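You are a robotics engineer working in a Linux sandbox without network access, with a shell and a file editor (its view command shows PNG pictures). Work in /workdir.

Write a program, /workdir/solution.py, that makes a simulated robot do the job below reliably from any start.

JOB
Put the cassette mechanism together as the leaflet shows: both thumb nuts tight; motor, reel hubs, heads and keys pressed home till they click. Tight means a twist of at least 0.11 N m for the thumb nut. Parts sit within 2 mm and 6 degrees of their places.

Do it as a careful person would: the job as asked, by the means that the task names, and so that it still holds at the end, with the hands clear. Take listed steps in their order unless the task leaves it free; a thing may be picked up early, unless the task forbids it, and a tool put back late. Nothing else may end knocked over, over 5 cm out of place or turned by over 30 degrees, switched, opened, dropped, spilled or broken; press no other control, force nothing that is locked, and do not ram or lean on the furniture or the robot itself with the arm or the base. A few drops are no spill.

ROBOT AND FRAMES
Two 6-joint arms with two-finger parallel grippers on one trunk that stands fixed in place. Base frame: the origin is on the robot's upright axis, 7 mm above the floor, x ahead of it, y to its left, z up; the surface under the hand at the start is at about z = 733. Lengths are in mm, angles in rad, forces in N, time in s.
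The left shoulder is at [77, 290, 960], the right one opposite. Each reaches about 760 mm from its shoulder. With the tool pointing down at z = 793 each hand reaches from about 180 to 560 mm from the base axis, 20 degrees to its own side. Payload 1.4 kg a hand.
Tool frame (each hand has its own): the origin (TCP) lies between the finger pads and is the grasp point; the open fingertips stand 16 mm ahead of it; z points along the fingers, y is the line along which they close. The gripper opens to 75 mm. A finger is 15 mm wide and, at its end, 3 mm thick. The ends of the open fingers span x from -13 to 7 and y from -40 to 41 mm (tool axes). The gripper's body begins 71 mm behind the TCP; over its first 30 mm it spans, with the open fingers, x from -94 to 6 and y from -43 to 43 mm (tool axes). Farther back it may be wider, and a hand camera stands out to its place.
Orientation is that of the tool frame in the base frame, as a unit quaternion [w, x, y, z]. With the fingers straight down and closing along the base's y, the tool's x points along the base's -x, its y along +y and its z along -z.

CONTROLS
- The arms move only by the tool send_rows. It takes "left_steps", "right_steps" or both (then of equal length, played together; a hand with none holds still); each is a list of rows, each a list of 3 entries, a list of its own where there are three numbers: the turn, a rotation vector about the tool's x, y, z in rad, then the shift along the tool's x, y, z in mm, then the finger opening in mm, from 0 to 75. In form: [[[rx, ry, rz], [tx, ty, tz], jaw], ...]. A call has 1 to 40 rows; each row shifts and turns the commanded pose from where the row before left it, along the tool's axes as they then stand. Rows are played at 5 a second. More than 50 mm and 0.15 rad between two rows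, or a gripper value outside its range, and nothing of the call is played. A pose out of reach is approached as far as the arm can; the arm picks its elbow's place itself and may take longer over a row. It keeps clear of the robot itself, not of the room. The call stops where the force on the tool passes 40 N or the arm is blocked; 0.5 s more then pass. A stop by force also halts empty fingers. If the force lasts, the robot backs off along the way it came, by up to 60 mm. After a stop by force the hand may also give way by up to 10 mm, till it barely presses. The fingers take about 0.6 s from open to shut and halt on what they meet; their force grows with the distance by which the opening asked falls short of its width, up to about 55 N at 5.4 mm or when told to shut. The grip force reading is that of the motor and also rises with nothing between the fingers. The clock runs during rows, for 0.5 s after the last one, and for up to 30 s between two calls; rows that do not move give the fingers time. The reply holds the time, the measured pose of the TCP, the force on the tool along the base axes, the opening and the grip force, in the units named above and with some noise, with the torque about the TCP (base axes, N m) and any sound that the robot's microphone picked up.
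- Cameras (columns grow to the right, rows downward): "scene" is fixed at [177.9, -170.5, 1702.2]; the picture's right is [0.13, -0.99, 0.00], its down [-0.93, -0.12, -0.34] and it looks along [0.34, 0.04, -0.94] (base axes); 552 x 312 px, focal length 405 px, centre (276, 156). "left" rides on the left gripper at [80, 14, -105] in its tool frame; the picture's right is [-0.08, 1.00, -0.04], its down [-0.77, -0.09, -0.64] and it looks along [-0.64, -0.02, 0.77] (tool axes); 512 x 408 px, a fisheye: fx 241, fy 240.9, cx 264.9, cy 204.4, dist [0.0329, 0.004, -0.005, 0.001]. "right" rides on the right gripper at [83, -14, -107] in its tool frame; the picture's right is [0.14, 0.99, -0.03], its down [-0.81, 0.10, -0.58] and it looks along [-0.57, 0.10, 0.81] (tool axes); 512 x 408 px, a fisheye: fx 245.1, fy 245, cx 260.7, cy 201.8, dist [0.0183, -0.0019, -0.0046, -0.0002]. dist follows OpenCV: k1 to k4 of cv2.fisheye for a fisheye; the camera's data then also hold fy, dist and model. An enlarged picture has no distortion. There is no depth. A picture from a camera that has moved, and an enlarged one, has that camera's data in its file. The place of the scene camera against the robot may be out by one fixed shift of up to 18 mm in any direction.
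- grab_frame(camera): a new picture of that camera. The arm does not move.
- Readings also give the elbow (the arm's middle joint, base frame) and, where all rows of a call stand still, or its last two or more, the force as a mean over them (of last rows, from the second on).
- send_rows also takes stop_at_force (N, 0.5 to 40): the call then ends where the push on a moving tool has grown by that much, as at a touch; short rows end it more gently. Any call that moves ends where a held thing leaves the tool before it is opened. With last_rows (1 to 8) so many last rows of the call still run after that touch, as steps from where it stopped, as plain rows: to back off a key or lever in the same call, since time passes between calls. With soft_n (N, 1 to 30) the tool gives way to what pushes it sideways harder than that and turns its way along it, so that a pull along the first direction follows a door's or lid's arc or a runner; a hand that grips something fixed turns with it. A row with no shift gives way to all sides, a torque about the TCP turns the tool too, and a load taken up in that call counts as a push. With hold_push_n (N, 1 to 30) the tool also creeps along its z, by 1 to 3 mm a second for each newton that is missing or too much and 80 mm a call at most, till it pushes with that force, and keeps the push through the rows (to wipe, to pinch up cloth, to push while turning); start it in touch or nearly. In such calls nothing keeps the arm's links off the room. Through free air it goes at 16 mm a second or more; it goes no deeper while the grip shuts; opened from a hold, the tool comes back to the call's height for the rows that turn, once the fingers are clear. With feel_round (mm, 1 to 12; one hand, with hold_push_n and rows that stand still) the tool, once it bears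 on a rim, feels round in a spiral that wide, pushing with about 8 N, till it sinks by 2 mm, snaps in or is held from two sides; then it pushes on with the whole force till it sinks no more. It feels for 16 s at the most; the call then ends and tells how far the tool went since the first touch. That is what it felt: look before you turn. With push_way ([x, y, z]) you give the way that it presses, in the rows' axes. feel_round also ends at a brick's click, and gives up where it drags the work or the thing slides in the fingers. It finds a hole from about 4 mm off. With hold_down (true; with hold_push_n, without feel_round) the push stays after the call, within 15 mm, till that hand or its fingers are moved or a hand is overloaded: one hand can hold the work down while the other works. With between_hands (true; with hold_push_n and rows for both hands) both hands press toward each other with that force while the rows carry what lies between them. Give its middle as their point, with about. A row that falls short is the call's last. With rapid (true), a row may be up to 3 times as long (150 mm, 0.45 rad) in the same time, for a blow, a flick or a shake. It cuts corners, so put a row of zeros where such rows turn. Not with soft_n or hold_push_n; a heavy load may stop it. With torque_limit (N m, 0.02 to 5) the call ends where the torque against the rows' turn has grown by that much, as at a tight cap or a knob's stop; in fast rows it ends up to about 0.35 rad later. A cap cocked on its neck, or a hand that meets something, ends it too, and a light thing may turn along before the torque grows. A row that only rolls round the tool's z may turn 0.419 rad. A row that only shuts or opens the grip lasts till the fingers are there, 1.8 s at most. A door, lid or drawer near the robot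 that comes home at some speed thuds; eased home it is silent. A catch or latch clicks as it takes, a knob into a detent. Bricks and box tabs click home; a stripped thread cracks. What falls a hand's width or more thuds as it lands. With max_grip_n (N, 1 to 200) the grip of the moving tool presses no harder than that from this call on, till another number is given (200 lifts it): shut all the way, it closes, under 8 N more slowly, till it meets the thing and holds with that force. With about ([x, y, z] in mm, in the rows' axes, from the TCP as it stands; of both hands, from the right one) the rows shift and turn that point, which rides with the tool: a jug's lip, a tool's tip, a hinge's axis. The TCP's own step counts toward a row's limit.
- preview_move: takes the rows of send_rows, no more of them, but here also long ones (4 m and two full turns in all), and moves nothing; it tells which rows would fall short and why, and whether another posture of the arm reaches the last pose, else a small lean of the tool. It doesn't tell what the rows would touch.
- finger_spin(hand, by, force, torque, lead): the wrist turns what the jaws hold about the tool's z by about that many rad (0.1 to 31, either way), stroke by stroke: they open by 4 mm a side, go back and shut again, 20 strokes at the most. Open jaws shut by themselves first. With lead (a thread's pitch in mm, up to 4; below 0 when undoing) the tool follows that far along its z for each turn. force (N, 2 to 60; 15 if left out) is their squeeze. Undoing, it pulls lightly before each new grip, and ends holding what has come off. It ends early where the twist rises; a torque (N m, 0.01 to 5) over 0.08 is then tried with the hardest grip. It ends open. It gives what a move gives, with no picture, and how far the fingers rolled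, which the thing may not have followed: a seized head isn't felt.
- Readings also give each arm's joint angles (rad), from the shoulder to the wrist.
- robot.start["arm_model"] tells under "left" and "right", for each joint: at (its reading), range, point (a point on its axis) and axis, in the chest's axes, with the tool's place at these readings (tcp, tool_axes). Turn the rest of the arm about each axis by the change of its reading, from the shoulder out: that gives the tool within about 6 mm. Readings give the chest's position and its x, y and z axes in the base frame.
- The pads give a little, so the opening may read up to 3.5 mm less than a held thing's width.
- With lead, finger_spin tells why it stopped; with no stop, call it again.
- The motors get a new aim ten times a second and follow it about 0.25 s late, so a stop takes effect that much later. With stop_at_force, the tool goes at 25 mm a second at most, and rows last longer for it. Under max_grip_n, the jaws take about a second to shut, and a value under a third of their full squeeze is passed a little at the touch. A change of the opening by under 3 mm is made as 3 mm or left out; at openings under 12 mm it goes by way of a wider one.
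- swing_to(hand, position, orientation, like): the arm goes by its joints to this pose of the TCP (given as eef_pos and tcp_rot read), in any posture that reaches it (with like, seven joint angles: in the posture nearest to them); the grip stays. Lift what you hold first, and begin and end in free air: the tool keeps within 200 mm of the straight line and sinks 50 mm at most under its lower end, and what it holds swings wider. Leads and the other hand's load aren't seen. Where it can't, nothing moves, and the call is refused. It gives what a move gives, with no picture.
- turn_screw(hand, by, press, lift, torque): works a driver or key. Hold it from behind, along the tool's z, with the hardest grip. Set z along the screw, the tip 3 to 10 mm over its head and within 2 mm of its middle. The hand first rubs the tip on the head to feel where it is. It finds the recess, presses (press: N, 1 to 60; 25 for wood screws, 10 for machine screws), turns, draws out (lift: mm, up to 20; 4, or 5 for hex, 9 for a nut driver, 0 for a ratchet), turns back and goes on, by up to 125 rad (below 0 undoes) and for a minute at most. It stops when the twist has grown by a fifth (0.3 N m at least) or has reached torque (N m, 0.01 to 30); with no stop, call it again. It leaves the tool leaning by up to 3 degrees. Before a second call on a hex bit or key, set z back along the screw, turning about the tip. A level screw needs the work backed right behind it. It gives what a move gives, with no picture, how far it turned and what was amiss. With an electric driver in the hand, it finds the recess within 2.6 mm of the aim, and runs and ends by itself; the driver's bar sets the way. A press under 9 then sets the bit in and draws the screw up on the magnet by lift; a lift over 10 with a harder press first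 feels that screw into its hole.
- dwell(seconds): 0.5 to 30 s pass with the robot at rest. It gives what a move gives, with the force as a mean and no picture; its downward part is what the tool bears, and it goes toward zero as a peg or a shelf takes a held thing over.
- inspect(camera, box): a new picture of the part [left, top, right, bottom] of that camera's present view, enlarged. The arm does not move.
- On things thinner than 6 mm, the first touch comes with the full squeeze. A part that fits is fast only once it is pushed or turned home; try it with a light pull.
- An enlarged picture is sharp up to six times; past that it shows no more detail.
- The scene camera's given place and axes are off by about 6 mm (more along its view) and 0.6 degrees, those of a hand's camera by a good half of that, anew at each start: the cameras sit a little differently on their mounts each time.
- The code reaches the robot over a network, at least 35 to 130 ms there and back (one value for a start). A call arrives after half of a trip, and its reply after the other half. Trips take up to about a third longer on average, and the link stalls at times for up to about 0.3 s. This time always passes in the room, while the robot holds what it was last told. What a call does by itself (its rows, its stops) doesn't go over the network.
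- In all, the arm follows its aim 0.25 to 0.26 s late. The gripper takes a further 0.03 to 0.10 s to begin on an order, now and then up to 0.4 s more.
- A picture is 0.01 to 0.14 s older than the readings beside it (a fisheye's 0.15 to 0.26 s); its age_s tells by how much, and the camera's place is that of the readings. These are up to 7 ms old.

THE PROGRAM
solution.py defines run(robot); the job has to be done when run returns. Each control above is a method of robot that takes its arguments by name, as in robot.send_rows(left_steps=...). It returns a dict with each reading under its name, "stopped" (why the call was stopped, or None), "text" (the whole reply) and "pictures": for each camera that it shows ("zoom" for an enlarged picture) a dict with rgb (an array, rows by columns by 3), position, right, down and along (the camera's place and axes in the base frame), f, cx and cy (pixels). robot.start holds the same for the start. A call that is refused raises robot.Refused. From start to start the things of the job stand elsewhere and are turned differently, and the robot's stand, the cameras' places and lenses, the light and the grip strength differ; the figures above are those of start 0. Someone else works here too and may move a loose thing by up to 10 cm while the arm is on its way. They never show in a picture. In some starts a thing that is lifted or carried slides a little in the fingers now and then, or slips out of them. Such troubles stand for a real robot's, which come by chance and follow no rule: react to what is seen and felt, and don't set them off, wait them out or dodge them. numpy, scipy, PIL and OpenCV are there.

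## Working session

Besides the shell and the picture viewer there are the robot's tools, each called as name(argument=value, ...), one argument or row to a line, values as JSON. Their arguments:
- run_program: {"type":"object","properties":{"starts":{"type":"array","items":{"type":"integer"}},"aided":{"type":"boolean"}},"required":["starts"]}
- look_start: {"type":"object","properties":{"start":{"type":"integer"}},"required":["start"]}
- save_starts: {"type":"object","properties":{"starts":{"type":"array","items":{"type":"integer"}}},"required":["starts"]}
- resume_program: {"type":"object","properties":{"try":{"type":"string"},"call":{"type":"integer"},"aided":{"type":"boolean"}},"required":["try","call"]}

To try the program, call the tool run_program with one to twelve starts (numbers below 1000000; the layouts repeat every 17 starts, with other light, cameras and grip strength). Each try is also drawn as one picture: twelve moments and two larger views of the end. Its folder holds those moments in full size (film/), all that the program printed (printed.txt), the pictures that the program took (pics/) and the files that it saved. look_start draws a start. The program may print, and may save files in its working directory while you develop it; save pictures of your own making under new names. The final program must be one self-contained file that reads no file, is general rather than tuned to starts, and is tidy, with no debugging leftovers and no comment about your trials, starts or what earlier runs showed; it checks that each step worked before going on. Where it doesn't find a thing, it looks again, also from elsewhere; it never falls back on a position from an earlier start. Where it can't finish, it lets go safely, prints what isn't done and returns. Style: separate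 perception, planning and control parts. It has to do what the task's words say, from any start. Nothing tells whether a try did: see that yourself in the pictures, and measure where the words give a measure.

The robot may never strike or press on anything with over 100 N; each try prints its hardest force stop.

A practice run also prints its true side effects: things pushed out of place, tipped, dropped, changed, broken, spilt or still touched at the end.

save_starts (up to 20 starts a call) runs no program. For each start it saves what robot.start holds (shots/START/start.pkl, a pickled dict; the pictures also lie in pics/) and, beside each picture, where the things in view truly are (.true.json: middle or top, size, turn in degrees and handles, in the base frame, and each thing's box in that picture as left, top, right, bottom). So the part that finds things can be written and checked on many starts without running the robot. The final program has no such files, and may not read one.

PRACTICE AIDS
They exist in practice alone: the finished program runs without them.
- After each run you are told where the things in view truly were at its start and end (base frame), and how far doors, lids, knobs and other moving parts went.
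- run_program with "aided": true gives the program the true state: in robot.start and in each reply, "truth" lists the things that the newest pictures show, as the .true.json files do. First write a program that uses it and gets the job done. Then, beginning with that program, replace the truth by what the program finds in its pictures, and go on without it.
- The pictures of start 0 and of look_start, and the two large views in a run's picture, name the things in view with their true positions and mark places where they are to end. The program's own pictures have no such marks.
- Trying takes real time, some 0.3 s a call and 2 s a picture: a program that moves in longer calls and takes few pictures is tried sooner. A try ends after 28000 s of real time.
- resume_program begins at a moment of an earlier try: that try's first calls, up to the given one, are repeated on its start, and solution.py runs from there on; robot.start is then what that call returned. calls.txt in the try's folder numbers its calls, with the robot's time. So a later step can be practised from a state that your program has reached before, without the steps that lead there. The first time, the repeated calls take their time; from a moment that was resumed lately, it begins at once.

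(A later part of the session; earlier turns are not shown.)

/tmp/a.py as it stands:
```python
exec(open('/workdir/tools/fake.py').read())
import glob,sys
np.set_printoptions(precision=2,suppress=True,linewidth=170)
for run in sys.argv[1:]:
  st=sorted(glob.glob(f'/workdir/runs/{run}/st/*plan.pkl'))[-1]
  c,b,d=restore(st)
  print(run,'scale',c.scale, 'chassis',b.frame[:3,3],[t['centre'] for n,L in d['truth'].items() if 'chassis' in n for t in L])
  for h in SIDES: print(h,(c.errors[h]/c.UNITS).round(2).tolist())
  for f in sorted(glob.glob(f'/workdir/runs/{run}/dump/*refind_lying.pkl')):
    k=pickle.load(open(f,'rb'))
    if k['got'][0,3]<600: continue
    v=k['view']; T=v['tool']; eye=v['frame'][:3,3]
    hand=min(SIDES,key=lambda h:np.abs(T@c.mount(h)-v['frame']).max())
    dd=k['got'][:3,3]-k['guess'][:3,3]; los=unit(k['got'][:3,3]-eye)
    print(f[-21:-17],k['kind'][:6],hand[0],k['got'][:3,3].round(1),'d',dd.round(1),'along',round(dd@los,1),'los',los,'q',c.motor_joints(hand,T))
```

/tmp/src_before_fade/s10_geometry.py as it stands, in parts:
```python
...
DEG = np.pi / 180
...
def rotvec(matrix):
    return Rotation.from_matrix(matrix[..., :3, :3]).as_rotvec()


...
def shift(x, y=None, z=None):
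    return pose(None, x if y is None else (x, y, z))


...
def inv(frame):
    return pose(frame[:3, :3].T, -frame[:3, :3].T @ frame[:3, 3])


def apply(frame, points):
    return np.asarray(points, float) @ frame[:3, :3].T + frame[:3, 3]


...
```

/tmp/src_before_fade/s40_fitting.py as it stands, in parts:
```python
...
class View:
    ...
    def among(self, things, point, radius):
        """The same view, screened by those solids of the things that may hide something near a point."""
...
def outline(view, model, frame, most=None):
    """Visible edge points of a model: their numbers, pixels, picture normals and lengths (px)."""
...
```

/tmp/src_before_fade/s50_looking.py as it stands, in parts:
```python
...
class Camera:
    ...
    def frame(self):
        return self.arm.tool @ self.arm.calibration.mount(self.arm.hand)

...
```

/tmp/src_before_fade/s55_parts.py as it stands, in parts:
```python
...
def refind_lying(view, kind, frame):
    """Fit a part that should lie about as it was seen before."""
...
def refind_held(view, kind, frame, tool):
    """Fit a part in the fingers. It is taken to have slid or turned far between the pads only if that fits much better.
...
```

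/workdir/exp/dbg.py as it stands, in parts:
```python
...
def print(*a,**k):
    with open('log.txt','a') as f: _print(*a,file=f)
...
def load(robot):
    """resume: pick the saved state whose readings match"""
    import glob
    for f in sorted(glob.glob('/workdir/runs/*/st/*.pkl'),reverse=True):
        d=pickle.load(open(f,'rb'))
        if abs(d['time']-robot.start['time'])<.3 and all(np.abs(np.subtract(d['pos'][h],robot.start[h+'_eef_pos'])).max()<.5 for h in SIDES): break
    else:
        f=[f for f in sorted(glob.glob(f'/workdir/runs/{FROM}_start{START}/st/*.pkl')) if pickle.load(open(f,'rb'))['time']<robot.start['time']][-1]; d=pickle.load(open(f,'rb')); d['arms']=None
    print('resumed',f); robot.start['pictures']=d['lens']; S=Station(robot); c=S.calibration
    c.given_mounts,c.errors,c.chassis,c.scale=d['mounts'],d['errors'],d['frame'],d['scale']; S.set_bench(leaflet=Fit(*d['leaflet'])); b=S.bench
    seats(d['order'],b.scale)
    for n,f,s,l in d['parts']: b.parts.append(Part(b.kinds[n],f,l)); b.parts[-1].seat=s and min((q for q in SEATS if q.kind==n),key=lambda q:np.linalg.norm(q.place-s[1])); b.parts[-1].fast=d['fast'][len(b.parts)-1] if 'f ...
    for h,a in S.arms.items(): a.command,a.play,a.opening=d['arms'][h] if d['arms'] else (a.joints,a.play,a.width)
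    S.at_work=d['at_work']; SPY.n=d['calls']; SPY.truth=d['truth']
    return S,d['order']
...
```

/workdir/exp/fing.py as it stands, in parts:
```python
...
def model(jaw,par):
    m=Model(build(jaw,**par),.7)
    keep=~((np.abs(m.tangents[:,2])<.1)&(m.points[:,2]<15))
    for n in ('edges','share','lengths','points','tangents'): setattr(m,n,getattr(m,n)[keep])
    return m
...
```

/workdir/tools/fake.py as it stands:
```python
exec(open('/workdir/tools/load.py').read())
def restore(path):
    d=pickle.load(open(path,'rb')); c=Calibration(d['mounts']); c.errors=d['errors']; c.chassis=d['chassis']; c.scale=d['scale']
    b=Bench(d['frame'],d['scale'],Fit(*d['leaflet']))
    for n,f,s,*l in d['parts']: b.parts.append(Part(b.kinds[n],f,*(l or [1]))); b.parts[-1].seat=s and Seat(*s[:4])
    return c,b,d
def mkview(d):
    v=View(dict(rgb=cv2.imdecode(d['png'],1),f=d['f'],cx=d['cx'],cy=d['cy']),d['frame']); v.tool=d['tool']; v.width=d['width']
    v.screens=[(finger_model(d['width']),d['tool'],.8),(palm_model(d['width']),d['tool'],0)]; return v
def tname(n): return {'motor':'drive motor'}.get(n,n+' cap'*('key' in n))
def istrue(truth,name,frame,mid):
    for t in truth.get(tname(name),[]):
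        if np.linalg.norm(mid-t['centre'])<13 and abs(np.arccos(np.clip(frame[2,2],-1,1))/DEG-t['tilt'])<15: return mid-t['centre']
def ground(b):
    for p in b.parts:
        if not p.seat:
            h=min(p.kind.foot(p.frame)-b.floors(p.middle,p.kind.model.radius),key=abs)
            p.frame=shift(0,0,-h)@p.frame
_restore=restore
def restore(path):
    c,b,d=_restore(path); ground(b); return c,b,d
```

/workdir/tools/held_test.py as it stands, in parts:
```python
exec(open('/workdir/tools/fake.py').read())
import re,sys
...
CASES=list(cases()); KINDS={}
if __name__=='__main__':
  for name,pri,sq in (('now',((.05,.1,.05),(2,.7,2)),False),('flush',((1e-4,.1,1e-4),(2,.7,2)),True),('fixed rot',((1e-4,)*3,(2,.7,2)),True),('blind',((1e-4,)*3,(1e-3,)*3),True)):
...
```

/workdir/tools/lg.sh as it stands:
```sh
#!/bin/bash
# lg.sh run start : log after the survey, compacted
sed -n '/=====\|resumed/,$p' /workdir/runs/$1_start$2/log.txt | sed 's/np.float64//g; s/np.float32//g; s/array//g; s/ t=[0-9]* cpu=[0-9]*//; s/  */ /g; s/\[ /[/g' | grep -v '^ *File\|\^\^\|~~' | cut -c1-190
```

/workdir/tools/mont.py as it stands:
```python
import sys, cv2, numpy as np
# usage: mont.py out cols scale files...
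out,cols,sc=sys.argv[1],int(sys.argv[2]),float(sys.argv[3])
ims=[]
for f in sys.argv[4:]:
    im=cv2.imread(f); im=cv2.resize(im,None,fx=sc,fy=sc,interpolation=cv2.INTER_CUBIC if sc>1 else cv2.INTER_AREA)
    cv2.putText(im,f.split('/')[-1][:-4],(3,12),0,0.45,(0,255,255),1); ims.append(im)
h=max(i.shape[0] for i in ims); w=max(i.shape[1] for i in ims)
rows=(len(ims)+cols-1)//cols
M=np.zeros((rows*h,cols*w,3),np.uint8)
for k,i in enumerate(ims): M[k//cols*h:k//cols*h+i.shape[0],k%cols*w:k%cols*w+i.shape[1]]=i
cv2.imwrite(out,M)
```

```bash
cd /workdir; for s in 186 118 101 203; do echo == $s; tools/lg.sh 050 $s | sed -n '/EARLY/,/===== 0/p' | cut -c1-130 | head -70; done; python3 /tmp/a.py 050_start186 050_start118 050_start101 050_start203 | cut -c1-230
```

```text
== 186
#136 ===== EARLY pinch roller
#136 FETCH ('left', (14.5), (2.9), False, ([4., -11., -44.]))
#137 fingers 23.0 -> 22.9 [0.1 0.2 -0.1]
#141 lying 0.71 [-1. -3.2 -0.2] [-0. 1. -0.]
#142 desc [1.6 1.9 -0.4] Fz 0.6
#143 desc [0.7 -1. -0.2] Fz -0.8
#144 lying 0.0 [5.5 1.6 5.6] [-0. 0. -0.]
pinch roller: the pinch roller isn't where it was; trying again
#147 spot [694. 41. 736.] pinch roller 0.86 up [0. 0. 1.] (([0.72, 0.4 , -1.93]), 0)
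#147 FETCH ('left', (13.9), (4.3), True, ([-16., -6., -46.]))
#148 fingers 22.4 -> 22.5 [0.2 -0.4 0.1]
#151 lying 0.71 [-1.8 -0.9 -0.1] [-0. 0. 0.]
#152 desc [1.2 -0.8 2.8] Fz 0.9
#153 desc [0.9 -1.2 1.4] Fz -1.1
#154 lying 0.47 [-1. -0.9 -0.9] [-0. 6. -1.]
pinch roller: the pinch roller isn't where it was; trying again
#158 spot [695. 42. 736.] pinch roller 0.87 up [0. 0.01 1. ] (([0.88, 0.61, -1.92]), 0)
#158 FETCH ('left', (15.0), (5.5), True, ([31., -23., -40.]))
#159 fingers 23.5 -> 23.5 [-1. 0. -0.1]
#161 descFREE [3.5 -1.3 8.7] Fz 0.7
#162 lying 0.88 [0.9 -0.8 -0.5] [-0. 0. -0.]
#163 desc [0.5 0. 1. ] Fz 1.1
#164 lying 0.83 [-0.1 -0.7 -0.1] [0. 0. -0.]
#165 sink [0.7 -0.6 -0.1] F [-3.9 2.3 1.7]
#166 fingers 16.5 -> 16.6 [0.6 0.1 0.3]
#167 fingers 0 -> 0.0 [2.5 -3.4 3. ]
#167 nearness 0 grip 44.0
pinch roller: the pinch roller isn't in the fingers as it should be; trying again
#170 fingers 19.5 -> 19.9 [0.1 -1.1 2.4]
#173 FETCH ('right', (20.4), (2.9), False, ([31., -14., -53.]))
#173 FETCH ('right', (10.0), (0.6), False, ([17., 0., -48.]))
#173 ===== 0 reel gear
== 118
#98 ===== EARLY pinch roller
#98 FETCH ('left', (14.4), (2.8), False, ([8., -13., -44.]))
#99 fingers 22.9 -> 22.8 [0.1 0.5 0.2]
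#102 lying 0.72 [-5.7 3.3 1.9] [-0. -0. 0.]
#104 spot [697. 45. 738.] pinch roller 0.8 up [0. 0. 1.] (([-3.85, -0.43, -0.38]), 0)
#104 FETCH ('left', (14.3), (3.0), False, ([6., -12., -44.]))
#105 fingers 22.8 -> 22.8 [-1. -0.5 2.5]
#108 lying 0.71 [-3.5 2. 4.1] [-0. 0. 0.]
#109 desc [0.2 0.7 0.2] Fz 3.3
#110 lying 0.82 [-2.1 0.2 2.1] [0. -0. 0.]
#111 desc [-0.1 -0.4 0.4] Fz 2.7
#112 lying 0.44 [-0.2 -1.4 -1.9] [-1. 5. -0.]
pinch roller: the pinch roller isn't where it was; trying again
#115 spot [697. 46. 735.] pinch roller 0.79 up [-0. 0. 1.] (([-4.47, 0.55, -0.46]), 0)
#115 FETCH ('left', (14.4), (5.0), False, ([6., -12., -45.]))
#116 fingers 22.9 -> 22.5 [0.4 1.1 0.4]
#119 lying 0.71 [-3.3 1.1 4.5] [-0. 0. 0.]
#119 FETCH ('right', (20.2), (2.3), False, ([27., -10., -54.]))
#119 ===== 0 reel gear
== 101
#97 ===== EARLY pinch roller
#97 FETCH ('left', (14.2), (2.8), False, ([7., -11., -44.]))
#98 fingers 22.7 -> 23.2 [-0.3 0.1 -1.4]
#101 lying 0.73 [1.7 -0.6 0.9] [-0. 1. 0.]
#102 desc [0.5 -0.3 0.5] Fz 0.9
#103 lying 0.66 [-1.6 -1.1 0.2] [0. -0. 0.]
#104 desc [0.2 -0.2 -0.5] Fz 0.8
#105 lying 0.67 [-1.6 0.1 0.3] [0. -0. -0.]
#106 desc [-0.3 -1.1 -0.2] Fz -0.4
#107 lying 0.67 [-1.1 -0.2 0.2] [0. 0. -0.]
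#108 desc [-3.9 -1.1 -8.1] Fz -1.3
#109 lying 0.33 [5.9 6. -3.3] [0. 2. -1.]
pinch roller: the pinch roller isn't where it was; trying again
#112 spot [695. 41. 737.] pinch roller 0.83 up [-0.01 0. 1. ] (([-3.67, -1.64, -0.57]), 0)
#112 FETCH ('left', (14.0), (4.1), True, ([-23., -7., -45.]))
#113 fingers 22.5 -> 22.5 [-0.7 0.3 -1.4]
#116 lying 0.9 [-0.1 1.1 2.8] [-0. 0. 0.]
#117 desc [1.7 -0.6 1.7] Fz 0.8
#118 desc [0.5 -0. 1.3] Fz 0.8
#119 lying 0.43 [-3.3 0.4 3.8] [-1. 6. -0.]
pinch roller: the pinch roller isn't where it was; trying again
#122 spot [692. 41. 733.] pinch roller 0.83 up [-0.01 -0. 1. ] (([-3.37, -1.55, -0.58]), 0)
#122 FETCH ('left', (14.3), (5.2), False, ([8., -13., -45.]))
#123 fingers 22.8 -> 22.3 [-0.2 -1. -0.4]
#126 lying 0.72 [1.2 0.2 3.1] [-0. 0. 0.]
#127 desc [-1.1 -0.4 -0.9] Fz 0.5
#128 desc [-1. -0.1 -1. ] Fz 1.1
#129 lying 0.66 [-0.3 0.3 0.1] [-0. 0. -0.]
#130 desc [-0.3 -0.8 -1.2] Fz 1.3
#131 lying 0.66 [0.3 0. 0.1] [-0. 0. 0.]
#132 fingers 0 -> 13.3 [0.5 -0.1 -0.1]
#132 nearness 0 grip 56.9
#134 held 0.91 [-0.4 -0.5 0.2] [2. 0. -2.]
#137 sink [0.6 -0.8 -2.6] F [0. 0.9 3.5]
#139 fingers 19.6 -> 19.1 [-0.5 -0.1 0. ]
#140 FETCH ('right', (19.9), (2.0), False, ([26., -6., -54.]))
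#140 ===== 0 reel gear
== 203
#97 ===== EARLY pinch roller
#97 FETCH ('left', (14.5), (3.3), False, ([11., -15., -45.]))
#98 fingers 23.0 -> 23.2 [0.1 0.4 -0.3]
#101 lying 0.75 [-1.4 2.7 1.5] [-0. 0. 0.]
#102 desc [-0.3 -0.8 -1.5] Fz 0.7
#103 desc [-0.5 -0.1 -2.3] Fz 3.5
#104 lying 0.87 [0. 0.9 1.3] [0. 0. -0.]
#105 desc [-0.3 -0.2 0.4] Fz 0.1
#106 lying 0.85 [-0.3 -1.3 -0.6] [-0. -0. 0.]
#107 fingers 0 -> 12.0 [2.8 -1.7 0.3]
#107 nearness 0 grip 56.9
#109 held 0.6 [-7. -0.2 -5.4] [2. 9. -6.]
#112 sink [0.2 -0.4 -2.1] F [-2.2 1. 6.2]
#114 fingers 19.0 -> 19.2 [-0.3 -0.3 0.1]
#115 ===== 0 reel gear
050_start186 scale 0.983382505815532 chassis [552.23  53.32 745.31] []
left [[-0.02, 0.39, 0.28, 2.3, 1.79, 1.62], [0.0, 0.06, 0.03, 0.38, 1.35, -0.0], [-0.08, -0.03, 0.0, 0.0, -0.04, -0.04], [-0.31, -0.13, -0.31, 0.88, -1.22, 7.37], [0.39, -0.28, -0.24, -0.52, 0.97, -0.23]]
right [[0.01, 0.14, 0.51, -0.7, -0.76, -0.96], [0.0, 0.03, 0.05, 0.3, 1.09, 0.0], [-0.12, -0.02, -0.0, -0.01, -0.03, -0.05], [-0.26, 0.42, -0.21, 1.34, 0.5, 5.66], [-0.12, 0.13, 0.1, 0.52, -0.97, 0.23]]
0141 pinch  l [694.   41.4 730.1] d [ 0.9 -3.   1.5] along 0.3 los [ 0.93 -0.   -0.37] q [-0.41  1.4   0.51  0.4  -0.22 -0.52]
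0144 pinch  l [694.   41.4 722.1] d [ 0.  0. -8.] along 2.4 los [ 0.95  0.03 -0.3 ] q [-0.42  1.48  0.42  0.4  -0.23 -0.53]
0151 pinch  l [694.7  42.3 730.1] d [ 1.  -1.1  1.5] along 0.8 los [ 0.9  -0.3  -0.31] q [-0.38  1.38  0.6   0.3  -0.01 -0.19]
0154 pinch  l [694.5  41.5 731.5] d [-0.2 -0.8  1.4] along -0.2 los [ 0.92 -0.31 -0.24] q [-0.39  1.44  0.52  0.31 -0.02 -0.18]
0162 pinch  l [693.4  42.4 728.8] d [-0.5 -1.2  0.2] along -0.9 los [ 0.8   0.37 -0.47] q [-0.44  1.37  0.56  0.43 -0.39 -1.03]
0164 pinch  l [693.7  42.  729.3] d [ 0.3 -0.5  0.4] along -0.1 los [ 0.87  0.39 -0.3 ] q [-0.44  1.43  0.53  0.41 -0.4  -1.03]
050_start118 scale 0.9847404306409444 chassis [552.65  52.22 747.08] [[542.0, 20.0, 757.0]]
left [[0.01, 0.28, -0.43, 2.44, 1.65, 2.07], [0.0, 0.09, 0.02, 0.83, 0.89, -0.0], [-0.12, -0.02, 0.0, -0.02, -0.02, -0.04], [0.25, -0.03, 0.2, 2.71, 0.19, -3.55], [-0.06, -0.11, -0.13, -0.21, 1.65, 0.26]]
right [[0.0, 0.1, 0.21, -0.11, -0.98, -0.57], [-0.0, 0.06, 0.03, 0.41, 1.3, 0.0], [-0.1, -0.03, 0.0, -0.01, -0.03, -0.05], [-0.04, -0.04, -0.06, -2.21, 0.26, 4.07], [-0.05, -0.28, 0.08, 0.21, -1.65, -0.26]]
0102 pinch  l [697.2  45.2 732.2] d [4.9 4.5 1.9] along 4.1 los [ 0.93  0.06 -0.36] q [-0.42  1.4   0.52  0.39 -0.26 -0.59]
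0108 pinch  l [694.3  45.1 729.3] d [ 5.1  2.5 -0.9] along 5.2 los [ 0.93  0.06 -0.36] q [-0.43  1.36  0.61  0.34 -0.25 -0.57]
0110 pinch  l [697.3  45.6 729.3] d [ 3.   0.6 -0. ] along 2.9 los [ 0.97  0.04 -0.25] q [-0.42  1.43  0.55  0.32 -0.26 -0.56]
0112 pinch  l [696.2  44.4 731. ] d [-1.1 -1.2  1.8] along -1.5 los [ 0.97  0.04 -0.25] q [-0.42  1.47  0.46  0.36 -0.26 -0.55]
0119 pinch  l [693.9  44.9 729. ] d [ 5.3  1.4 -1.1] along 5.4 los [ 0.93  0.03 -0.37] q [-0.42  1.36  0.62  0.33 -0.24 -0.55]
050_start101 scale 0.9785170025103753 chassis [551.63  52.98 746.67] [[542.0, 20.0, 757.0]]
left [[0.0, 0.41, 0.14, 2.48, 1.53, 1.87], [-0.0, 0.07, 0.03, 0.45, 1.08, -0.0], [-0.1, -0.02, -0.02, -0.01, -0.03, -0.04], [-0.1, -0.12, -0.22, 2.17, -1.81, 2.66], [-0.05, -0.05, -0.18, -0.19, 0.3, -0.21]]
right [[0.01, 0.06, 0.3, -0.47, -0.96, -0.58], [-0.0, 0.06, 0.04, 0.49, 1.3, 0.0], [-0.13, -0.03, 0.01, -0.01, -0.03, -0.05], [0.13, 0.06, 0.26, 0.49, 1.78, -1.27], [-0.29, -0.17, 0.13, 0.19, -0.3, 0.21]]
0101 pinch  l [691.2  41.5 728.4] d [-0.4 -1.  -1.7] along 0.3 los [ 0.93 -0.04 -0.37] q [-0.42  1.39  0.56  0.37 -0.26 -0.56]
0103 pinch  l [692.6  40.8 729.6] d [ 1.4 -0.8  1.2] along 1.1 los [ 0.97 -0.02 -0.25] q [-0.42  1.48  0.43  0.41 -0.27 -0.56]
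0105 pinch  l [693.9  41.2 730.5] d [1.3 0.4 0.9] along 1.1 los [ 0.97 -0.01 -0.25] q [-0.43  1.5   0.39  0.42 -0.27 -0.55]
0107 pinch  l [694.8  41.2 731.2] d [0.9 0.  0.7] along 0.7 los [ 0.97 -0.   -0.25] q [-0.43  1.51  0.36  0.44 -0.27 -0.56]
0109 pinch  l [687.6  45.9 728.4] d [-7.2  4.7 -2.7] along -6.2 los [ 0.97  0.03 -0.24] q [-0.43  1.55  0.3   0.48 -0.27 -0.56]
0116 pinch  l [691.6  41.4 728.1] d [ 2.3  0.  -2. ] along 2.6 los [ 0.81 -0.45 -0.38] q [-0.37  1.38  0.56  0.33  0.1  -0.09]
0119 pinch  l [696.3  39.8 727.7] d [ 4.7 -1.6 -0.4] along 4.9 los [ 0.84 -0.47 -0.27] q [-0.36  1.47  0.44  0.37  0.09 -0.09]
0126 pinch  l [691.   41.1 727.1] d [ 1.4 -0.3 -3. ] along 2.4 los [ 0.93 -0.   -0.38] q [-0.43  1.34  0.67  0.31 -0.25 -0.6 ]
0129 pinch  l [691.2  41.5 727.1] d [0.3 0.4 0.1] along 0.2 los [ 0.97 -0.   -0.25] q [-0.43  1.41  0.6   0.3  -0.26 -0.59]
0131 pinch  l [691.1  41.4 726.9] d [-0.1 -0.  -0.2] along -0.1 los [ 0.97  0.   -0.25] q [-0.43  1.41  0.6   0.3  -0.26 -0.59]
050_start203 scale 0.9804420599975857 chassis [551.82  52.4  747.82] []
left [[0.0, 0.6, 0.11, 2.5, 1.77, 1.86], [-0.0, 0.06, -0.0, 0.52, 1.47, -0.0], [-0.09, -0.03, -0.02, 0.0, -0.04, -0.05], [0.2, -0.18, 0.15, 1.74, 3.1, 4.63], [0.04, -0.29, -0.26, -0.37, 1.03, -0.21]]
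right [[0.01, 0.31, 0.35, -0.24, -1.03, -0.45], [0.0, 0.07, -0.01, 0.52, 1.04, -0.0], [-0.11, -0.03, 0.0, -0.02, -0.03, -0.05], [-0.15, -0.1, 0.22, 0.63, -0.05, 2.92], [-0.12, -0.2, 0.16, 0.37, -1.03, 0.21]]
0101 pinch  l [693.6  42.4 730.4] d [ 1.5  2.9 -0.8] along 2.0 los [ 0.9   0.1  -0.43] q [-0.43  1.34  0.66  0.3  -0.28 -0.67]
0104 pinch  l [694.3  43.3 729.2] d [ 0.7  0.8 -1.1] along 1.1 los [ 0.95  0.09 -0.29] q [-0.43  1.41  0.61  0.31 -0.28 -0.66]
0106 pinch  l [694.3  42.2 730.1] d [ 0.  -1.1  0.9] along -0.4 los [ 0.95  0.08 -0.3 ] q [-0.42  1.41  0.59  0.32 -0.28 -0.65]
```

```bash
cd /workdir/runs && python3 /workdir/tools/mont.py /tmp/m.png 4 0.8 050_start186/ov/{0141,0144,0154,0164}_lying.jpg 050_start118/ov/{0110,0112}_lying.jpg 050_start101/ov/{0107,0109,0119,0131}_lying.jpg 050_start203/ov/{0106_lying,0109_held}.jpg
```

```text
(no output)
```

View /tmp/m.png

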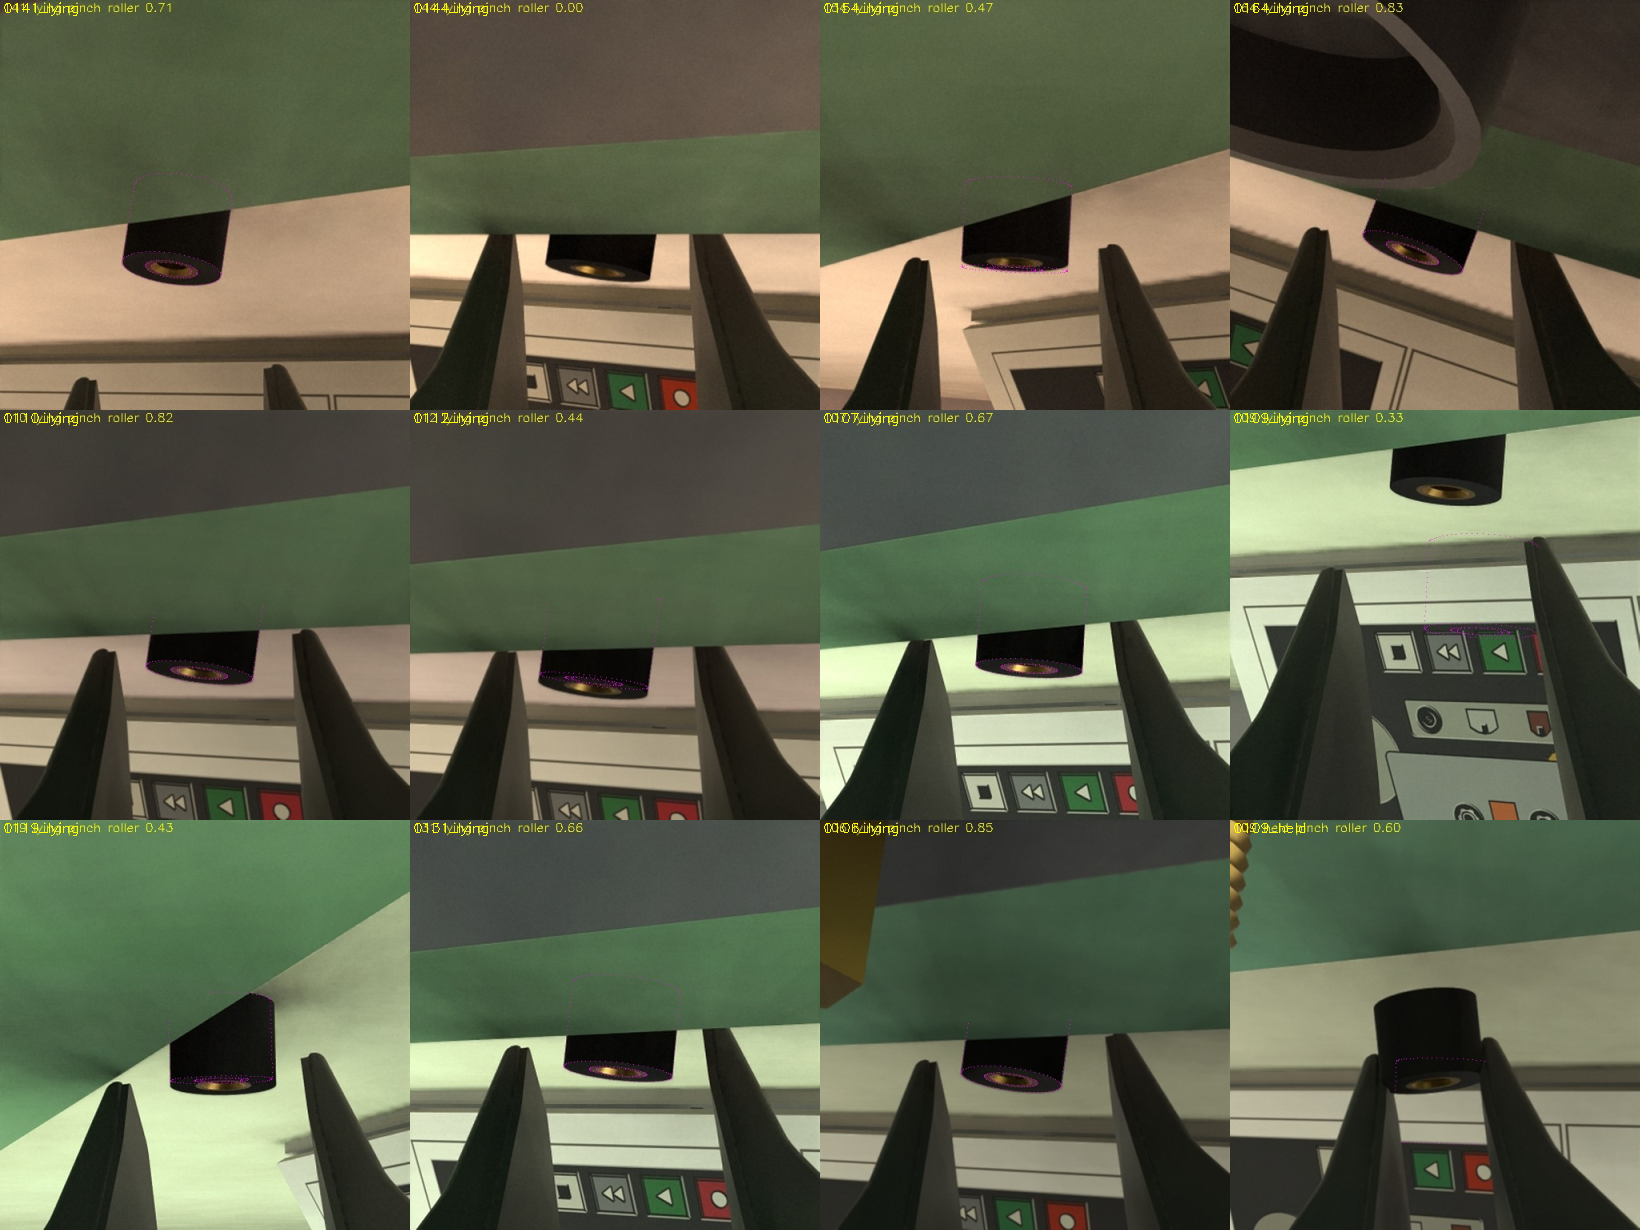

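```bash
cd /workdir; cat src/s40*.py; sed -n '/^class Model/,$p' src/s20*.py; grep -n "def board_solids" -A14 src/s30*.py
```

```text
# =====================================================================================
# PERCEPTION: fitting models to pictures
# =====================================================================================

Fit = namedtuple("Fit", "frame support count error information scale")


class View:
    """An undistorted picture, with the camera's frame (x right, y down, z along)."""

    def __init__(self, picture, frame):
        self.rgb = picture["rgb"]
        self.focal = picture["f"]
        self.centre = np.array([picture["cx"], picture["cy"]]) - 0.5
        self.size = np.array(self.rgb.shape[1::-1])
        self.frame = frame
        self.screens = []  # (model, frame, margin) of what may stand before the thing looked at
        self._slopes = {}

    @property
    def eye(self):
        return self.frame[:3, 3]

    def project(self, points):
        local = (np.asarray(points, float) - self.eye) @ self.frame[:3, :3]
        return local[..., :2] / np.maximum(local[..., 2:], 1e-3) * self.focal + self.centre

    def rays(self, pixels):
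        flat = (np.asarray(pixels, float) - self.centre) / self.focal
        return np.concatenate([flat, np.ones_like(flat[..., :1])], -1) @ self.frame[:3, :3].T

    def on_level(self, pixels, height):
        rays = self.rays(pixels)
        return self.eye + rays * (height - self.eye[2]) / np.minimum(rays[..., 2:], -1e-3)

    def farther(self, frame, distance):
        return shift(distance * unit(frame[:3, 3] - self.eye)) @ frame

    def shows(self, pixels, border=3):
        return ((pixels > border) & (pixels < self.size - 1 - border)).all(-1)

    def shows_well(self, points):
        """Which points are seen from near and from above, well inside the picture and clear of the fingers."""
        rays, pixels = points - self.eye, self.project(points)
        column, row = np.clip(pixels, 0, self.size - 1).astype(int).T
        return ((np.linalg.norm(rays, axis=1) < 400) & (unit(rays)[:, 2] < -0.5) & self.shows(pixels, 28)
                & (grown(self.covered(self.screens), 14)[row, column] == 0))

    def pixels_per_mm(self, point):
        return self.focal / max((point - self.eye) @ self.frame[:3, 2], 1.0)

    def among(self, things, point, radius):
        """The same view, screened by those solids of the things that may hide something near a point."""
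        twin = copy.copy(self)
        twin.screens = list(self.screens)
        spot, reach = self.project(point), radius * self.pixels_per_mm(point)
        for model, frame in things:
            near = [solid._replace(style="hidden") for solid, hull in zip(model.solids, self.hulls(model, frame))
                    if solid.style != "print" and cv2.pointPolygonTest(hull, tuple(spot), True) > -1.3 * reach]
            if near:
                twin.screens.append((Model(near).scaled(model.scale), frame, 0.0))
        return twin

    def hulls(self, model, frame):
        """The outlines of a model's solids in the picture."""
        pixels = np.clip(self.project(apply(frame, model.corners)), -1e5, 1e5).round().astype(np.int32)
        return [cv2.convexHull(own) for own in np.split(pixels, np.cumsum([2 * len(s.low) for s in model.solids])[:-1])]

    def covered(self, things):
        """A mask of the pixels that the things cover."""
        mask = np.zeros(self.rgb.shape[:2], np.uint8)
        for model, frame, *_ in things:
            for hull in self.hulls(model, frame):
                cv2.fillConvexPoly(mask, hull, 1)
        return mask

    def dotted(self, pixels):
        """A mask with a dot at each of these pixels."""
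        mask = np.zeros(self.rgb.shape[:2], np.uint8)
        mask[tuple(pixels.round().astype(int).T[::-1])] = 1
        return mask

    def screened(self, points):
        hidden = np.zeros(len(points), bool)
        sight = unit(points - self.eye)
        for model, frame, margin in self.screens:
            middle = apply(frame, model.middle) - self.eye
            near = ~hidden & (middle @ middle - (sight @ middle) ** 2 < (model.radius + margin) ** 2)
            if near.any():
                back = inv(frame)
                hidden[near] = model.hides(apply(back, self.eye), apply(back, points[near]), margin)
        return hidden

    def slopes(self, blur):
        """Colour gradients along x and y, with dark tones stretched, and their noise level."""
        if blur not in self._slopes:
            tones = cv2.GaussianBlur(18 * np.sqrt(self.rgb.astype(np.float32) + 12), (0, 0), blur)
            across = cv2.Sobel(tones, cv2.CV_32F, 1, 0, scale=blur / 8)
            down = cv2.Sobel(tones, cv2.CV_32F, 0, 1, scale=blur / 8)
            noise = np.median(np.linalg.norm(across[::5, ::5], axis=2))
            self._slopes[blur] = across, down, max(noise, 0.25)
        return self._slopes[blur]

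    def edge_profiles(self, pixels, normals, steps, blur):
        """Strength, in noise levels, of edges that run square to the normals, at steps along them."""
        across, down, noise = self.slopes(blur)
        at = (pixels[:, None] + normals[:, None] * steps[:, None]).astype(np.float32)
        gx, gy = (cv2.remap(g, at[..., 0], at[..., 1], cv2.INTER_LINEAR) for g in (across, down))
        nx, ny = normals.astype(np.float32).T[:, :, None, None]
        square = ((gx * nx + gy * ny) ** 2).sum(2)
        askew = ((gy * nx - gx * ny) ** 2).sum(2)
        return np.sqrt(square) * (square / (square + askew + 1e-9)) ** 2 / noise


def grown(mask, radius):
    return cv2.dilate(mask, cv2.getStructuringElement(cv2.MORPH_ELLIPSE, (2 * round(radius) + 1,) * 2))


def outline(view, model, frame, most=None):
    """Visible edge points of a model: their numbers, pixels, picture normals and lengths (px)."""
    chosen = model.visible_edges(apply(inv(frame), view.eye), most)
    points = apply(frame, model.points[chosen])
    pixels = view.project(points)
    keep = view.shows(pixels)
    keep[keep] = ~view.screened(points[keep])
    chosen, points, pixels = chosen[keep], points[keep], pixels[keep]
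    run = (view.project(points + 0.01 * model.tangents[chosen] @ frame[:3, :3].T) - pixels) * 100
    return chosen, pixels, unit(run)[:, ::-1] * (1, -1), np.linalg.norm(run, axis=1) * model.lengths[chosen]


def nearest_edges(view, pixels, normals, reach):
    """Offset along each normal to the likeliest edge within reach, and the belief in it (0..1)."""
    blur = 0.9 if reach < 7 else 1.6
    steps = np.linspace(-reach - 1, reach + 1, 2 * int(min(reach + 4, 30)) + 1)
    profile = view.edge_profiles(pixels, normals, steps, blur)
    before, here, after = profile[:, :-2], profile[:, 1:-1], profile[:, 2:]
    belief = here ** 2 / (here ** 2 + 16) * ((here >= before) & (here > after) & (here > 2))
    best = (belief * here ** 0.15 * np.exp(-1.5 * (steps[1:-1] / reach) ** 2)).argmax(1)
    pick = np.arange(len(pixels)), best
    bend = np.minimum(before[pick] - 2 * here[pick] + after[pick], -1e-6)
    return steps[best + 1] + 0.5 * (before[pick] - after[pick]) / bend * (steps[1] - steps[0]), belief[pick]


def stiffness(turns, shifts, frame=np.eye(4)):
    """Information matrix of a guessed frame that is good to so many rad and mm along the axes it is given in."""
    change = np.kron(np.eye(2), frame[:3, :3])
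    return change.T / np.r_[np.broadcast_to(turns, 3), np.broadcast_to(shifts, 3)] ** 2 @ change


def edge_equations(view, model, frame, reach, most):
    """For each edge point: how a step [turn, shift, growth] moves it, its offset, belief and weight."""
    chosen, pixels, normals, lengths = outline(view, model, frame, most)
    if len(chosen) < 3:
        return np.zeros((0, 7)), np.zeros(0), np.zeros(0), np.zeros(0)
    offsets, belief = nearest_edges(view, pixels, normals, reach)
    relative = inv(view.frame) @ frame
    own = model.points[chosen]
    local = apply(relative, own)
    pull = np.c_[normals, -(normals * local[:, :2]).sum(1) / local[:, 2]] * (view.focal / local[:, 2:])
    pull = pull @ relative[:3, :3]
    rows = np.c_[np.cross(own, pull), pull, (own * pull).sum(1)]
    return rows, np.where(belief > 0, offsets, 0), belief, np.minimum(lengths / 4, 1)


def fit(views, model, frame, prior, reaches=(8, 5, 3, 2, 2), anchor=None, most=700, resize=False):
    """Pull a model's edges onto those of the views; prior ties the pose to the anchor."""
    anchor = frame if anchor is None else anchor
    tie = np.zeros((7, 7))
    tie[:6, :6], tie[6, 6] = prior, 1e2 if resize else 1e14
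    scale, result = 1.0, Fit(frame, 0.0, 0, 9.0, prior, 1.0)
    for reach in reaches:
        sized = model.scaled(scale) if resize else model
        rows, offsets, belief, size = (np.concatenate(column) for column in zip(
            *[edge_equations(view, sized, frame, reach, most) for view in views]))
        if len(rows) < 12:
            return result._replace(support=0.0)
        back = np.r_[step_between(frame, anchor), 0]
        step = np.zeros(7)
        for width in np.array([0.8, 0.5, 0.3, 0.25]) * reach:
            weight = belief * size / (1 + ((offsets - rows @ step) / width) ** 2) ** 2 / (0.4 * reach) ** 2
            information = (rows.T * weight) @ rows + tie
            step = np.linalg.solve(information, (rows.T * weight) @ offsets + tie @ back)
        frame, scale = nudge(frame, step), scale * (1 + step[6])
        left = offsets - rows @ step
        agree = belief * size * np.exp(-0.5 * (left / 1.2) ** 2)
        result = Fit(frame, agree.sum() / size.sum(), agree.sum(),
                     np.sqrt((agree * left ** 2).sum() / (agree.sum() + 1e-9)), information[:6, :6], scale)
    return result


class EdgeMap:
    """Coarse maps of edges by direction around a point, for trying many poses quickly.
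    Poses are shifted on their level, or else across the view."""

    DIRECTIONS, SIZE = 12, 192

    def __init__(self, view, point, cell, level=True):
        self.view, self.level = view, level
        self.pitch = max(1.0, cell * view.pixels_per_mm(point))
        self.corner = view.project(point) - self.pitch * self.SIZE / 2
        across, down, noise = view.slopes(0.9 if self.pitch < 2.5 else 1.6)
        xx, xy, yy = (across * across).sum(2), (across * down).sum(2), (down * down).sum(2)
        strength = (xx + yy) / (xx + yy + 30 * noise ** 2)
        grow = np.ones((int(self.pitch * 1.5) | 1,) * 2, np.uint8)
        grid = np.c_[np.eye(2) * self.pitch, self.corner]
        maps = []
        for angle in np.arange(self.DIRECTIONS) * np.pi / self.DIRECTIONS:
            c, s = float(np.cos(angle)), float(np.sin(angle))
            share = (c * c * xx + 2 * c * s * xy + s * s * yy) / (xx + yy + 1e-6)
            coarse = cv2.warpAffine(cv2.dilate(strength * cv2.pow(share, 6), grow), grid, (self.SIZE,) * 2,
                                    flags=cv2.WARP_INVERSE_MAP | cv2.INTER_LINEAR)
            maps.append(cv2.GaussianBlur(coarse, (0, 0), 0.8))
        self.maps = np.array(maps)
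        self.maps -= 0.5 * self.maps.mean(0)

    def place(self, model, frame, span):
        """The best shift of a model by up to span cells: (score, shifted frame)."""
        _, pixels, normals, lengths = outline(self.view, model, frame, 260)
        cells = np.round((pixels - self.corner) / self.pitch).astype(int) - span
        usable = ((cells >= 0) & (cells < self.SIZE - 2 * span)).all(1)
        if usable.sum() < 15:
            return -1.0, frame
        direction = np.round(heading(normals.T) / np.pi * self.DIRECTIONS).astype(int) % self.DIRECTIONS
        windows = np.lib.stride_tricks.sliding_window_view(self.maps, (2 * span + 1,) * 2, (1, 2))
        in_sight = len(pixels) / len(model.visible_edges(apply(inv(frame), self.view.eye), 260))
        weights = (min(1, 2 * in_sight) * lengths[usable] / lengths.sum()).astype(np.float32)
        scores = np.tensordot(weights, windows[direction[usable], cells[usable, 1], cells[usable, 0]], 1)
        row, column = np.unravel_index(scores.argmax(), scores.shape)
        middle = apply(frame, model.middle)
        aim = self.view.project(middle) + self.pitch * np.array([column - span, row - span])
        ray, normal = self.view.rays(aim), EZ if self.level else middle - self.view.eye
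        target = self.view.eye + ray * ((middle - self.view.eye) @ normal) / (ray @ normal)
        return scores.max(), shift(target - middle) @ frame

    def best(self, model, frames, span, count):
        placed = sorted((self.place(model, frame, span) for frame in frames), key=lambda p: -p[0])
        return placed[:count]


class Model:
    """A thing's solids, prepared for drawing, for tests of sight and for fitting its edges."""

    def __init__(self, solids, spacing=1.0):
        self.solids, self.scale = solids, 1.0  # the solids themselves stay at full size
        self.corners = np.vstack([np.vstack([s.low, s.high]) for s in solids])
        self.faces, owners, edges, base = [], [], [], 0
        for number, solid in enumerate(solids):
            n, first = len(solid.low), len(self.faces)
            low, high = base + np.arange(n), base + n + np.arange(n)
            for i in range(n):
                j = (i + 1) % n
                self.faces.append([low[i], low[j], high[j], high[i]])
                if solid.style == "print":
                    edges.append((high[i], high[j], first + n + 1, first + n + 1, 1, number))
                elif solid.style != "hidden":
                    edges.append((low[i], low[j], first + i, first + n, 1, number))
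                    edges.append((high[i], high[j], first + i, first + n + 1, 1, number))
                    edges.append((low[j], high[j], first + i, first + j, solid.style == "sharp", number))
            self.faces += [list(low[::-1]), list(high)]
            owners += [number] * (n + 2)
            base += 2 * n
        self.owner = np.array(owners)
        self.first_face = np.searchsorted(self.owner, np.arange(len(solids)))
        rings = [self.corners[face] for face in self.faces]
        self.face_middle = np.array([ring.mean(0) for ring in rings])
        self.normals = unit([np.cross(ring, np.roll(ring, -1, 0)).sum(0) for ring in rings])
        self.offsets = (self.normals * self.face_middle).sum(1)
        self.middle = (self.corners.min(0) + self.corners.max(0)) / 2
        self.radius = np.linalg.norm(self.corners - self.middle, axis=1).max()
        self._sample_edges(np.array(edges, int).reshape(-1, 6), spacing)

    def _sample_edges(self, edges, spacing):
        """Spread points along the edges; drop those buried in, or flush with, another solid."""
        lengths = np.linalg.norm(self.corners[edges[:, 1]] - self.corners[edges[:, 0]], axis=1)
        counts = np.maximum(1, np.round(lengths / spacing)).astype(int)
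        share = np.concatenate([(np.arange(n) + 0.5) / n for n in counts] + [[]])
        lengths, edges = np.repeat(lengths / counts, counts), np.repeat(edges, counts, 0)
        start, end = self.corners[edges[:, 0]], self.corners[edges[:, 1]]
        points = start + share[:, None] * (end - start)
        one, other = self.normals[edges[:, 2]], self.normals[edges[:, 3]]
        printed = edges[:, 2] == edges[:, 3]
        cosine = (one * other).sum(1, keepdims=True)
        over_one = self.contains(points + 0.06 * (one - unit(other - cosine * one)))
        over_other = self.contains(points + 0.06 * (other - unit(one - cosine * other)))
        beyond = self.contains(points + 0.06 * (one + other))
        keep = printed | ~(over_one | over_other) | ((over_one ^ over_other) & beyond)
        edges[over_one & ~printed, 2] = edges[over_one & ~printed, 3]
        edges[over_other & ~printed, 3] = edges[over_other & ~printed, 2]
        self.edges, self.share, self.lengths = edges[keep], share[keep], lengths[keep]
        self.points, self.tangents = points[keep], unit(end - start)[keep]

    def contains(self, points):
        outside = points @ self.normals.T > self.offsets
        inside = ~np.logical_or.reduceat(outside, self.first_face, axis=1)
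        return inside[:, [s.style != "print" for s in self.solids]].any(1)

    def scaled(self, factor):
        twin = copy.copy(self)
        for name in ("scale", "corners", "face_middle", "offsets", "middle", "radius", "points", "lengths"):
            setattr(twin, name, getattr(self, name) * factor)
        return twin

    def keeping(self, chosen):
        """The model with only these of its edge points."""
        twin = copy.copy(self)
        for name in ("edges", "share", "lengths", "points", "tangents"):
            setattr(twin, name, getattr(self, name)[chosen])
        return twin

    def hides(self, eye, points, margin=0.0):
        """Which points the solids, grown by margin, hide from the eye (all in the model's frame)."""
        rays = (points - eye).astype(np.float32)
        rate = rays @ self.normals.T.astype(np.float32)
        room = (self.offsets + margin - self.normals @ eye).astype(np.float32)
        rate[rate == 0] = 1e-9
        crossing = room / rate
        enter = np.maximum.reduceat(np.where(rate < 0, crossing, 0), self.first_face, axis=1)
        leave = np.minimum.reduceat(np.where(rate > 0, crossing, 1), self.first_face, axis=1)
        return (enter < leave).any(1)

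    def visible_edges(self, eye, most=None):
        """Numbers of the edge points that an eye (in the model's frame) sees."""
        facing = self.normals @ eye > self.offsets
        one, other = facing[self.edges[:, 2]], facing[self.edges[:, 3]]
        chosen = np.flatnonzero((one != other) | (one & (self.edges[:, 4] == 1)))
        if most and len(chosen) > most:
            chosen = chosen[np.argsort(chosen * 0.6180339887 % 1)[:most]]
        return chosen[~self.hides(eye, self.points[chosen], -0.04)]


46:def board_solids():
47-    solids = [loft(oblong(*BOARD_SIZE, BOARD_MIDDLE), TABLE_TOP, BOARD_TOP, "green"),
48-              loft(oblong(90, 30, (-214.5, -146)), BOARD_TOP, 2, "wood")]
49-    for signs in itertools.product((1, -1), repeat=2):
50-        for size, at in (((16.3, 8.5), (85.85, 74.55)), ((8.5, 16.3), (100.26, 60.05))):
51-            solids.append(loft(oblong(*size, CHASSIS_MIDDLE[:2] + np.multiply(at, signs)), BOARD_TOP, -1.9, "wood"))
52-    for at in ((184.6, -30), (244.2, -30)):
53-        solids += [loft(oblong(16.3, 16.3, at, 2.4), BOARD_TOP, -1, "wood", style="smooth")]
54-    for at in ((-299, 27), (-227, 28), (-150, 28), (-289, -48), (-224, -48)):
55-        solids += pin(at, BOARD_TOP, -2.5, 1.8)
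56-    return solids
57-
58-
59-def leaflet_solids():
60-    """The sheet and its drawings of the chassis. Axes: x right from the middle of its foot, y up the sheet."""
```

```bash
cd /workdir && cat > tools/refit.py <<'E'
exec(open('/workdir/tools/fake.py').read())
np.set_printoptions(precision=1,suppress=True,linewidth=170)
def case(f):
    run=os.path.dirname(os.path.dirname(f)); n=os.path.basename(f)[:4]
    sts=sorted(glob.glob(run+'/st/*.pkl')); st=([s for s in sts if os.path.basename(s)[:4]<=n] or sts[:1])[-1]
    c,b,d=restore(st); k=pickle.load(open(f,'rb')); kind=b.kinds[k['kind']]
    part=min([p for p in b.parts if p.kind is kind],key=lambda p:np.linalg.norm(p.frame[:3,3]-k['guess'][:3,3])+500*bool(p.seat and 'held' in f),default=None)
    mid=apply(k['guess'],kind.model.middle); radius=kind.model.radius+9
    things=[(m,shift(0,0,-2.5*(m.radius>24))@T) for m,T in b.things(part,sure=True)]
    return mkview(k['view']).among(things,mid,radius),kind,k
def show(v,kind,r,txt):
    im=v.rgb[...,::-1].copy(); px=np.round(outline(v,kind.plain,r.frame)[1]).astype(int); im[px[:,1],px[:,0]]=(255,0,255)
    cv2.putText(im,txt,(3,14),0,.5,(0,255,255),1); return cv2.resize(im,(400,400))
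def redo(f):
    v,kind,k=case(f)
    r=refind_held(v,kind,k['guess'],v.tool) if 'held' in f else refind_lying(v,kind,k['guess'])
    return v,kind,k,r
if __name__=='__main__':
    ims=[]
    for f in sys.argv[1:]:
        t=time.time(); v,kind,k,r=redo(f)
        print(f[5:17],os.path.basename(f)[:4],kind.name,round(r.support,2),round(r.count),(r.frame-k['guess'])[:3,3],rotvec(r.frame@inv(k['guess']))/DEG,'vs old',(r.frame-k['got'])[:3,3],[len(s[0].solids) for s in v.screens[2:]],round(time.time()-t,1))
        ims.append(show(v,kind,r,f'{f[14:17]} {os.path.basename(f)[:4]} {r.support:.2f}'))
    while len(ims)%4: ims.append(0*ims[0])
    cv2.imwrite('/tmp/m.png',np.vstack([np.hstack(ims[k:k+4]) for k in range(0,len(ims),4)]))
E
head -12 tools/load.py; echo runs/050_start186/dump/{0141,0144,0154}_refind_lying.pkl runs/050_start118/dump/0112_refind_lying.pkl runs/050_start101/dump/{0107,0119}_refind_lying.pkl runs/050_start203/dump/0109_refind_held.pkl runs/049_start186/dump/{0887,0953,0978,0965,0968}_refind_lying.pkl > /tmp/cases; sed -i '1a import os' tools/refit.py; python3 tools/refit.py $(cat /tmp/cases)
```

```text
import glob, os, sys, pickle, time
os.environ.setdefault('OPENBLAS_NUM_THREADS','1')
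for _f in sorted(glob.glob('/workdir/src/s*.py')):
    exec(compile(open(_f).read(),_f,'exec'))
np.set_printoptions(precision=2,suppress=True,linewidth=170)
def camframe(p):
    R=np.c_[p['right'],p['down'],p['along']]; u,_,vt=np.linalg.svd(R)
    return pose(u@vt,p['position'])
def draw(view,items,sc=1.0,crop=None,text=''):
    im=cv2.resize(view.rgb[...,::-1].copy(),None,fx=sc,fy=sc,interpolation=cv2.INTER_CUBIC)
    for k,(m,T) in enumerate(items):
        c,px,n,l=outline(view,m,T)
050_start186 0141 pinch roller 0.71 124 [ 0.9 -3.   1.5] [-0.   0.7  0. ] vs old [0. 0. 0.] [] 0.6
050_start186 0144 pinch roller 0.0 0 [ 0.  0. -8.] [0. 0. 0.] vs old [0. 0. 0.] [1, 1] 0.5
050_start186 0154 pinch roller 0.47 79 [-0.2 -0.8  1.4] [1.5 5.4 0. ] vs old [0. 0. 0.] [1] 0.6
050_start118 0112 pinch roller 0.44 62 [-1.1 -1.2  1.8] [-0.2  4.8  0. ] vs old [0. 0. 0.] [1] 0.6
050_start101 0107 pinch roller 0.67 115 [0.9 0.  0.7] [-0.1  0.   0. ] vs old [0. 0. 0.] [] 0.5
050_start101 0119 pinch roller 0.43 64 [ 4.7 -1.6 -0.4] [2.8 5.8 0. ] vs old [0. 0. 0.] [1] 0.6
050_start203 0109 pinch roller 0.6 40 [0.9 2.2 8.5] [-7.3  8.1  0.3] vs old [0. 0. 0.] [] 0.6
049_start186 0887 pinch roller 0.42 71 [8.4 0.7 6. ] [-2.3  5.2 -0. ] vs old [0. 0. 0.] [1, 2] 0.6
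049_start186 0953 pinch roller 0.42 69 [6.6 3.6 5.9] [0.3 6.  0. ] vs old [0. 0. 0.] [1] 0.6
049_start186 0978 pinch roller 0.44 72 [12.9 -0.8  4.2] [3.5 5.7 0. ] vs old [0. 0. 0.] [1] 0.5
049_start186 0965 pinch roller 0.53 88 [3.6 1.4 1. ] [ 0.2 -0.1  0. ] vs old [0. 0. 0.] [1, 2] 0.4
049_start186 0968 pinch roller 0.26 45 [4.7 1.4 0.7] [-0.9  3.8  0. ] vs old [0. 0. 0.] [1, 2] 0.4
```

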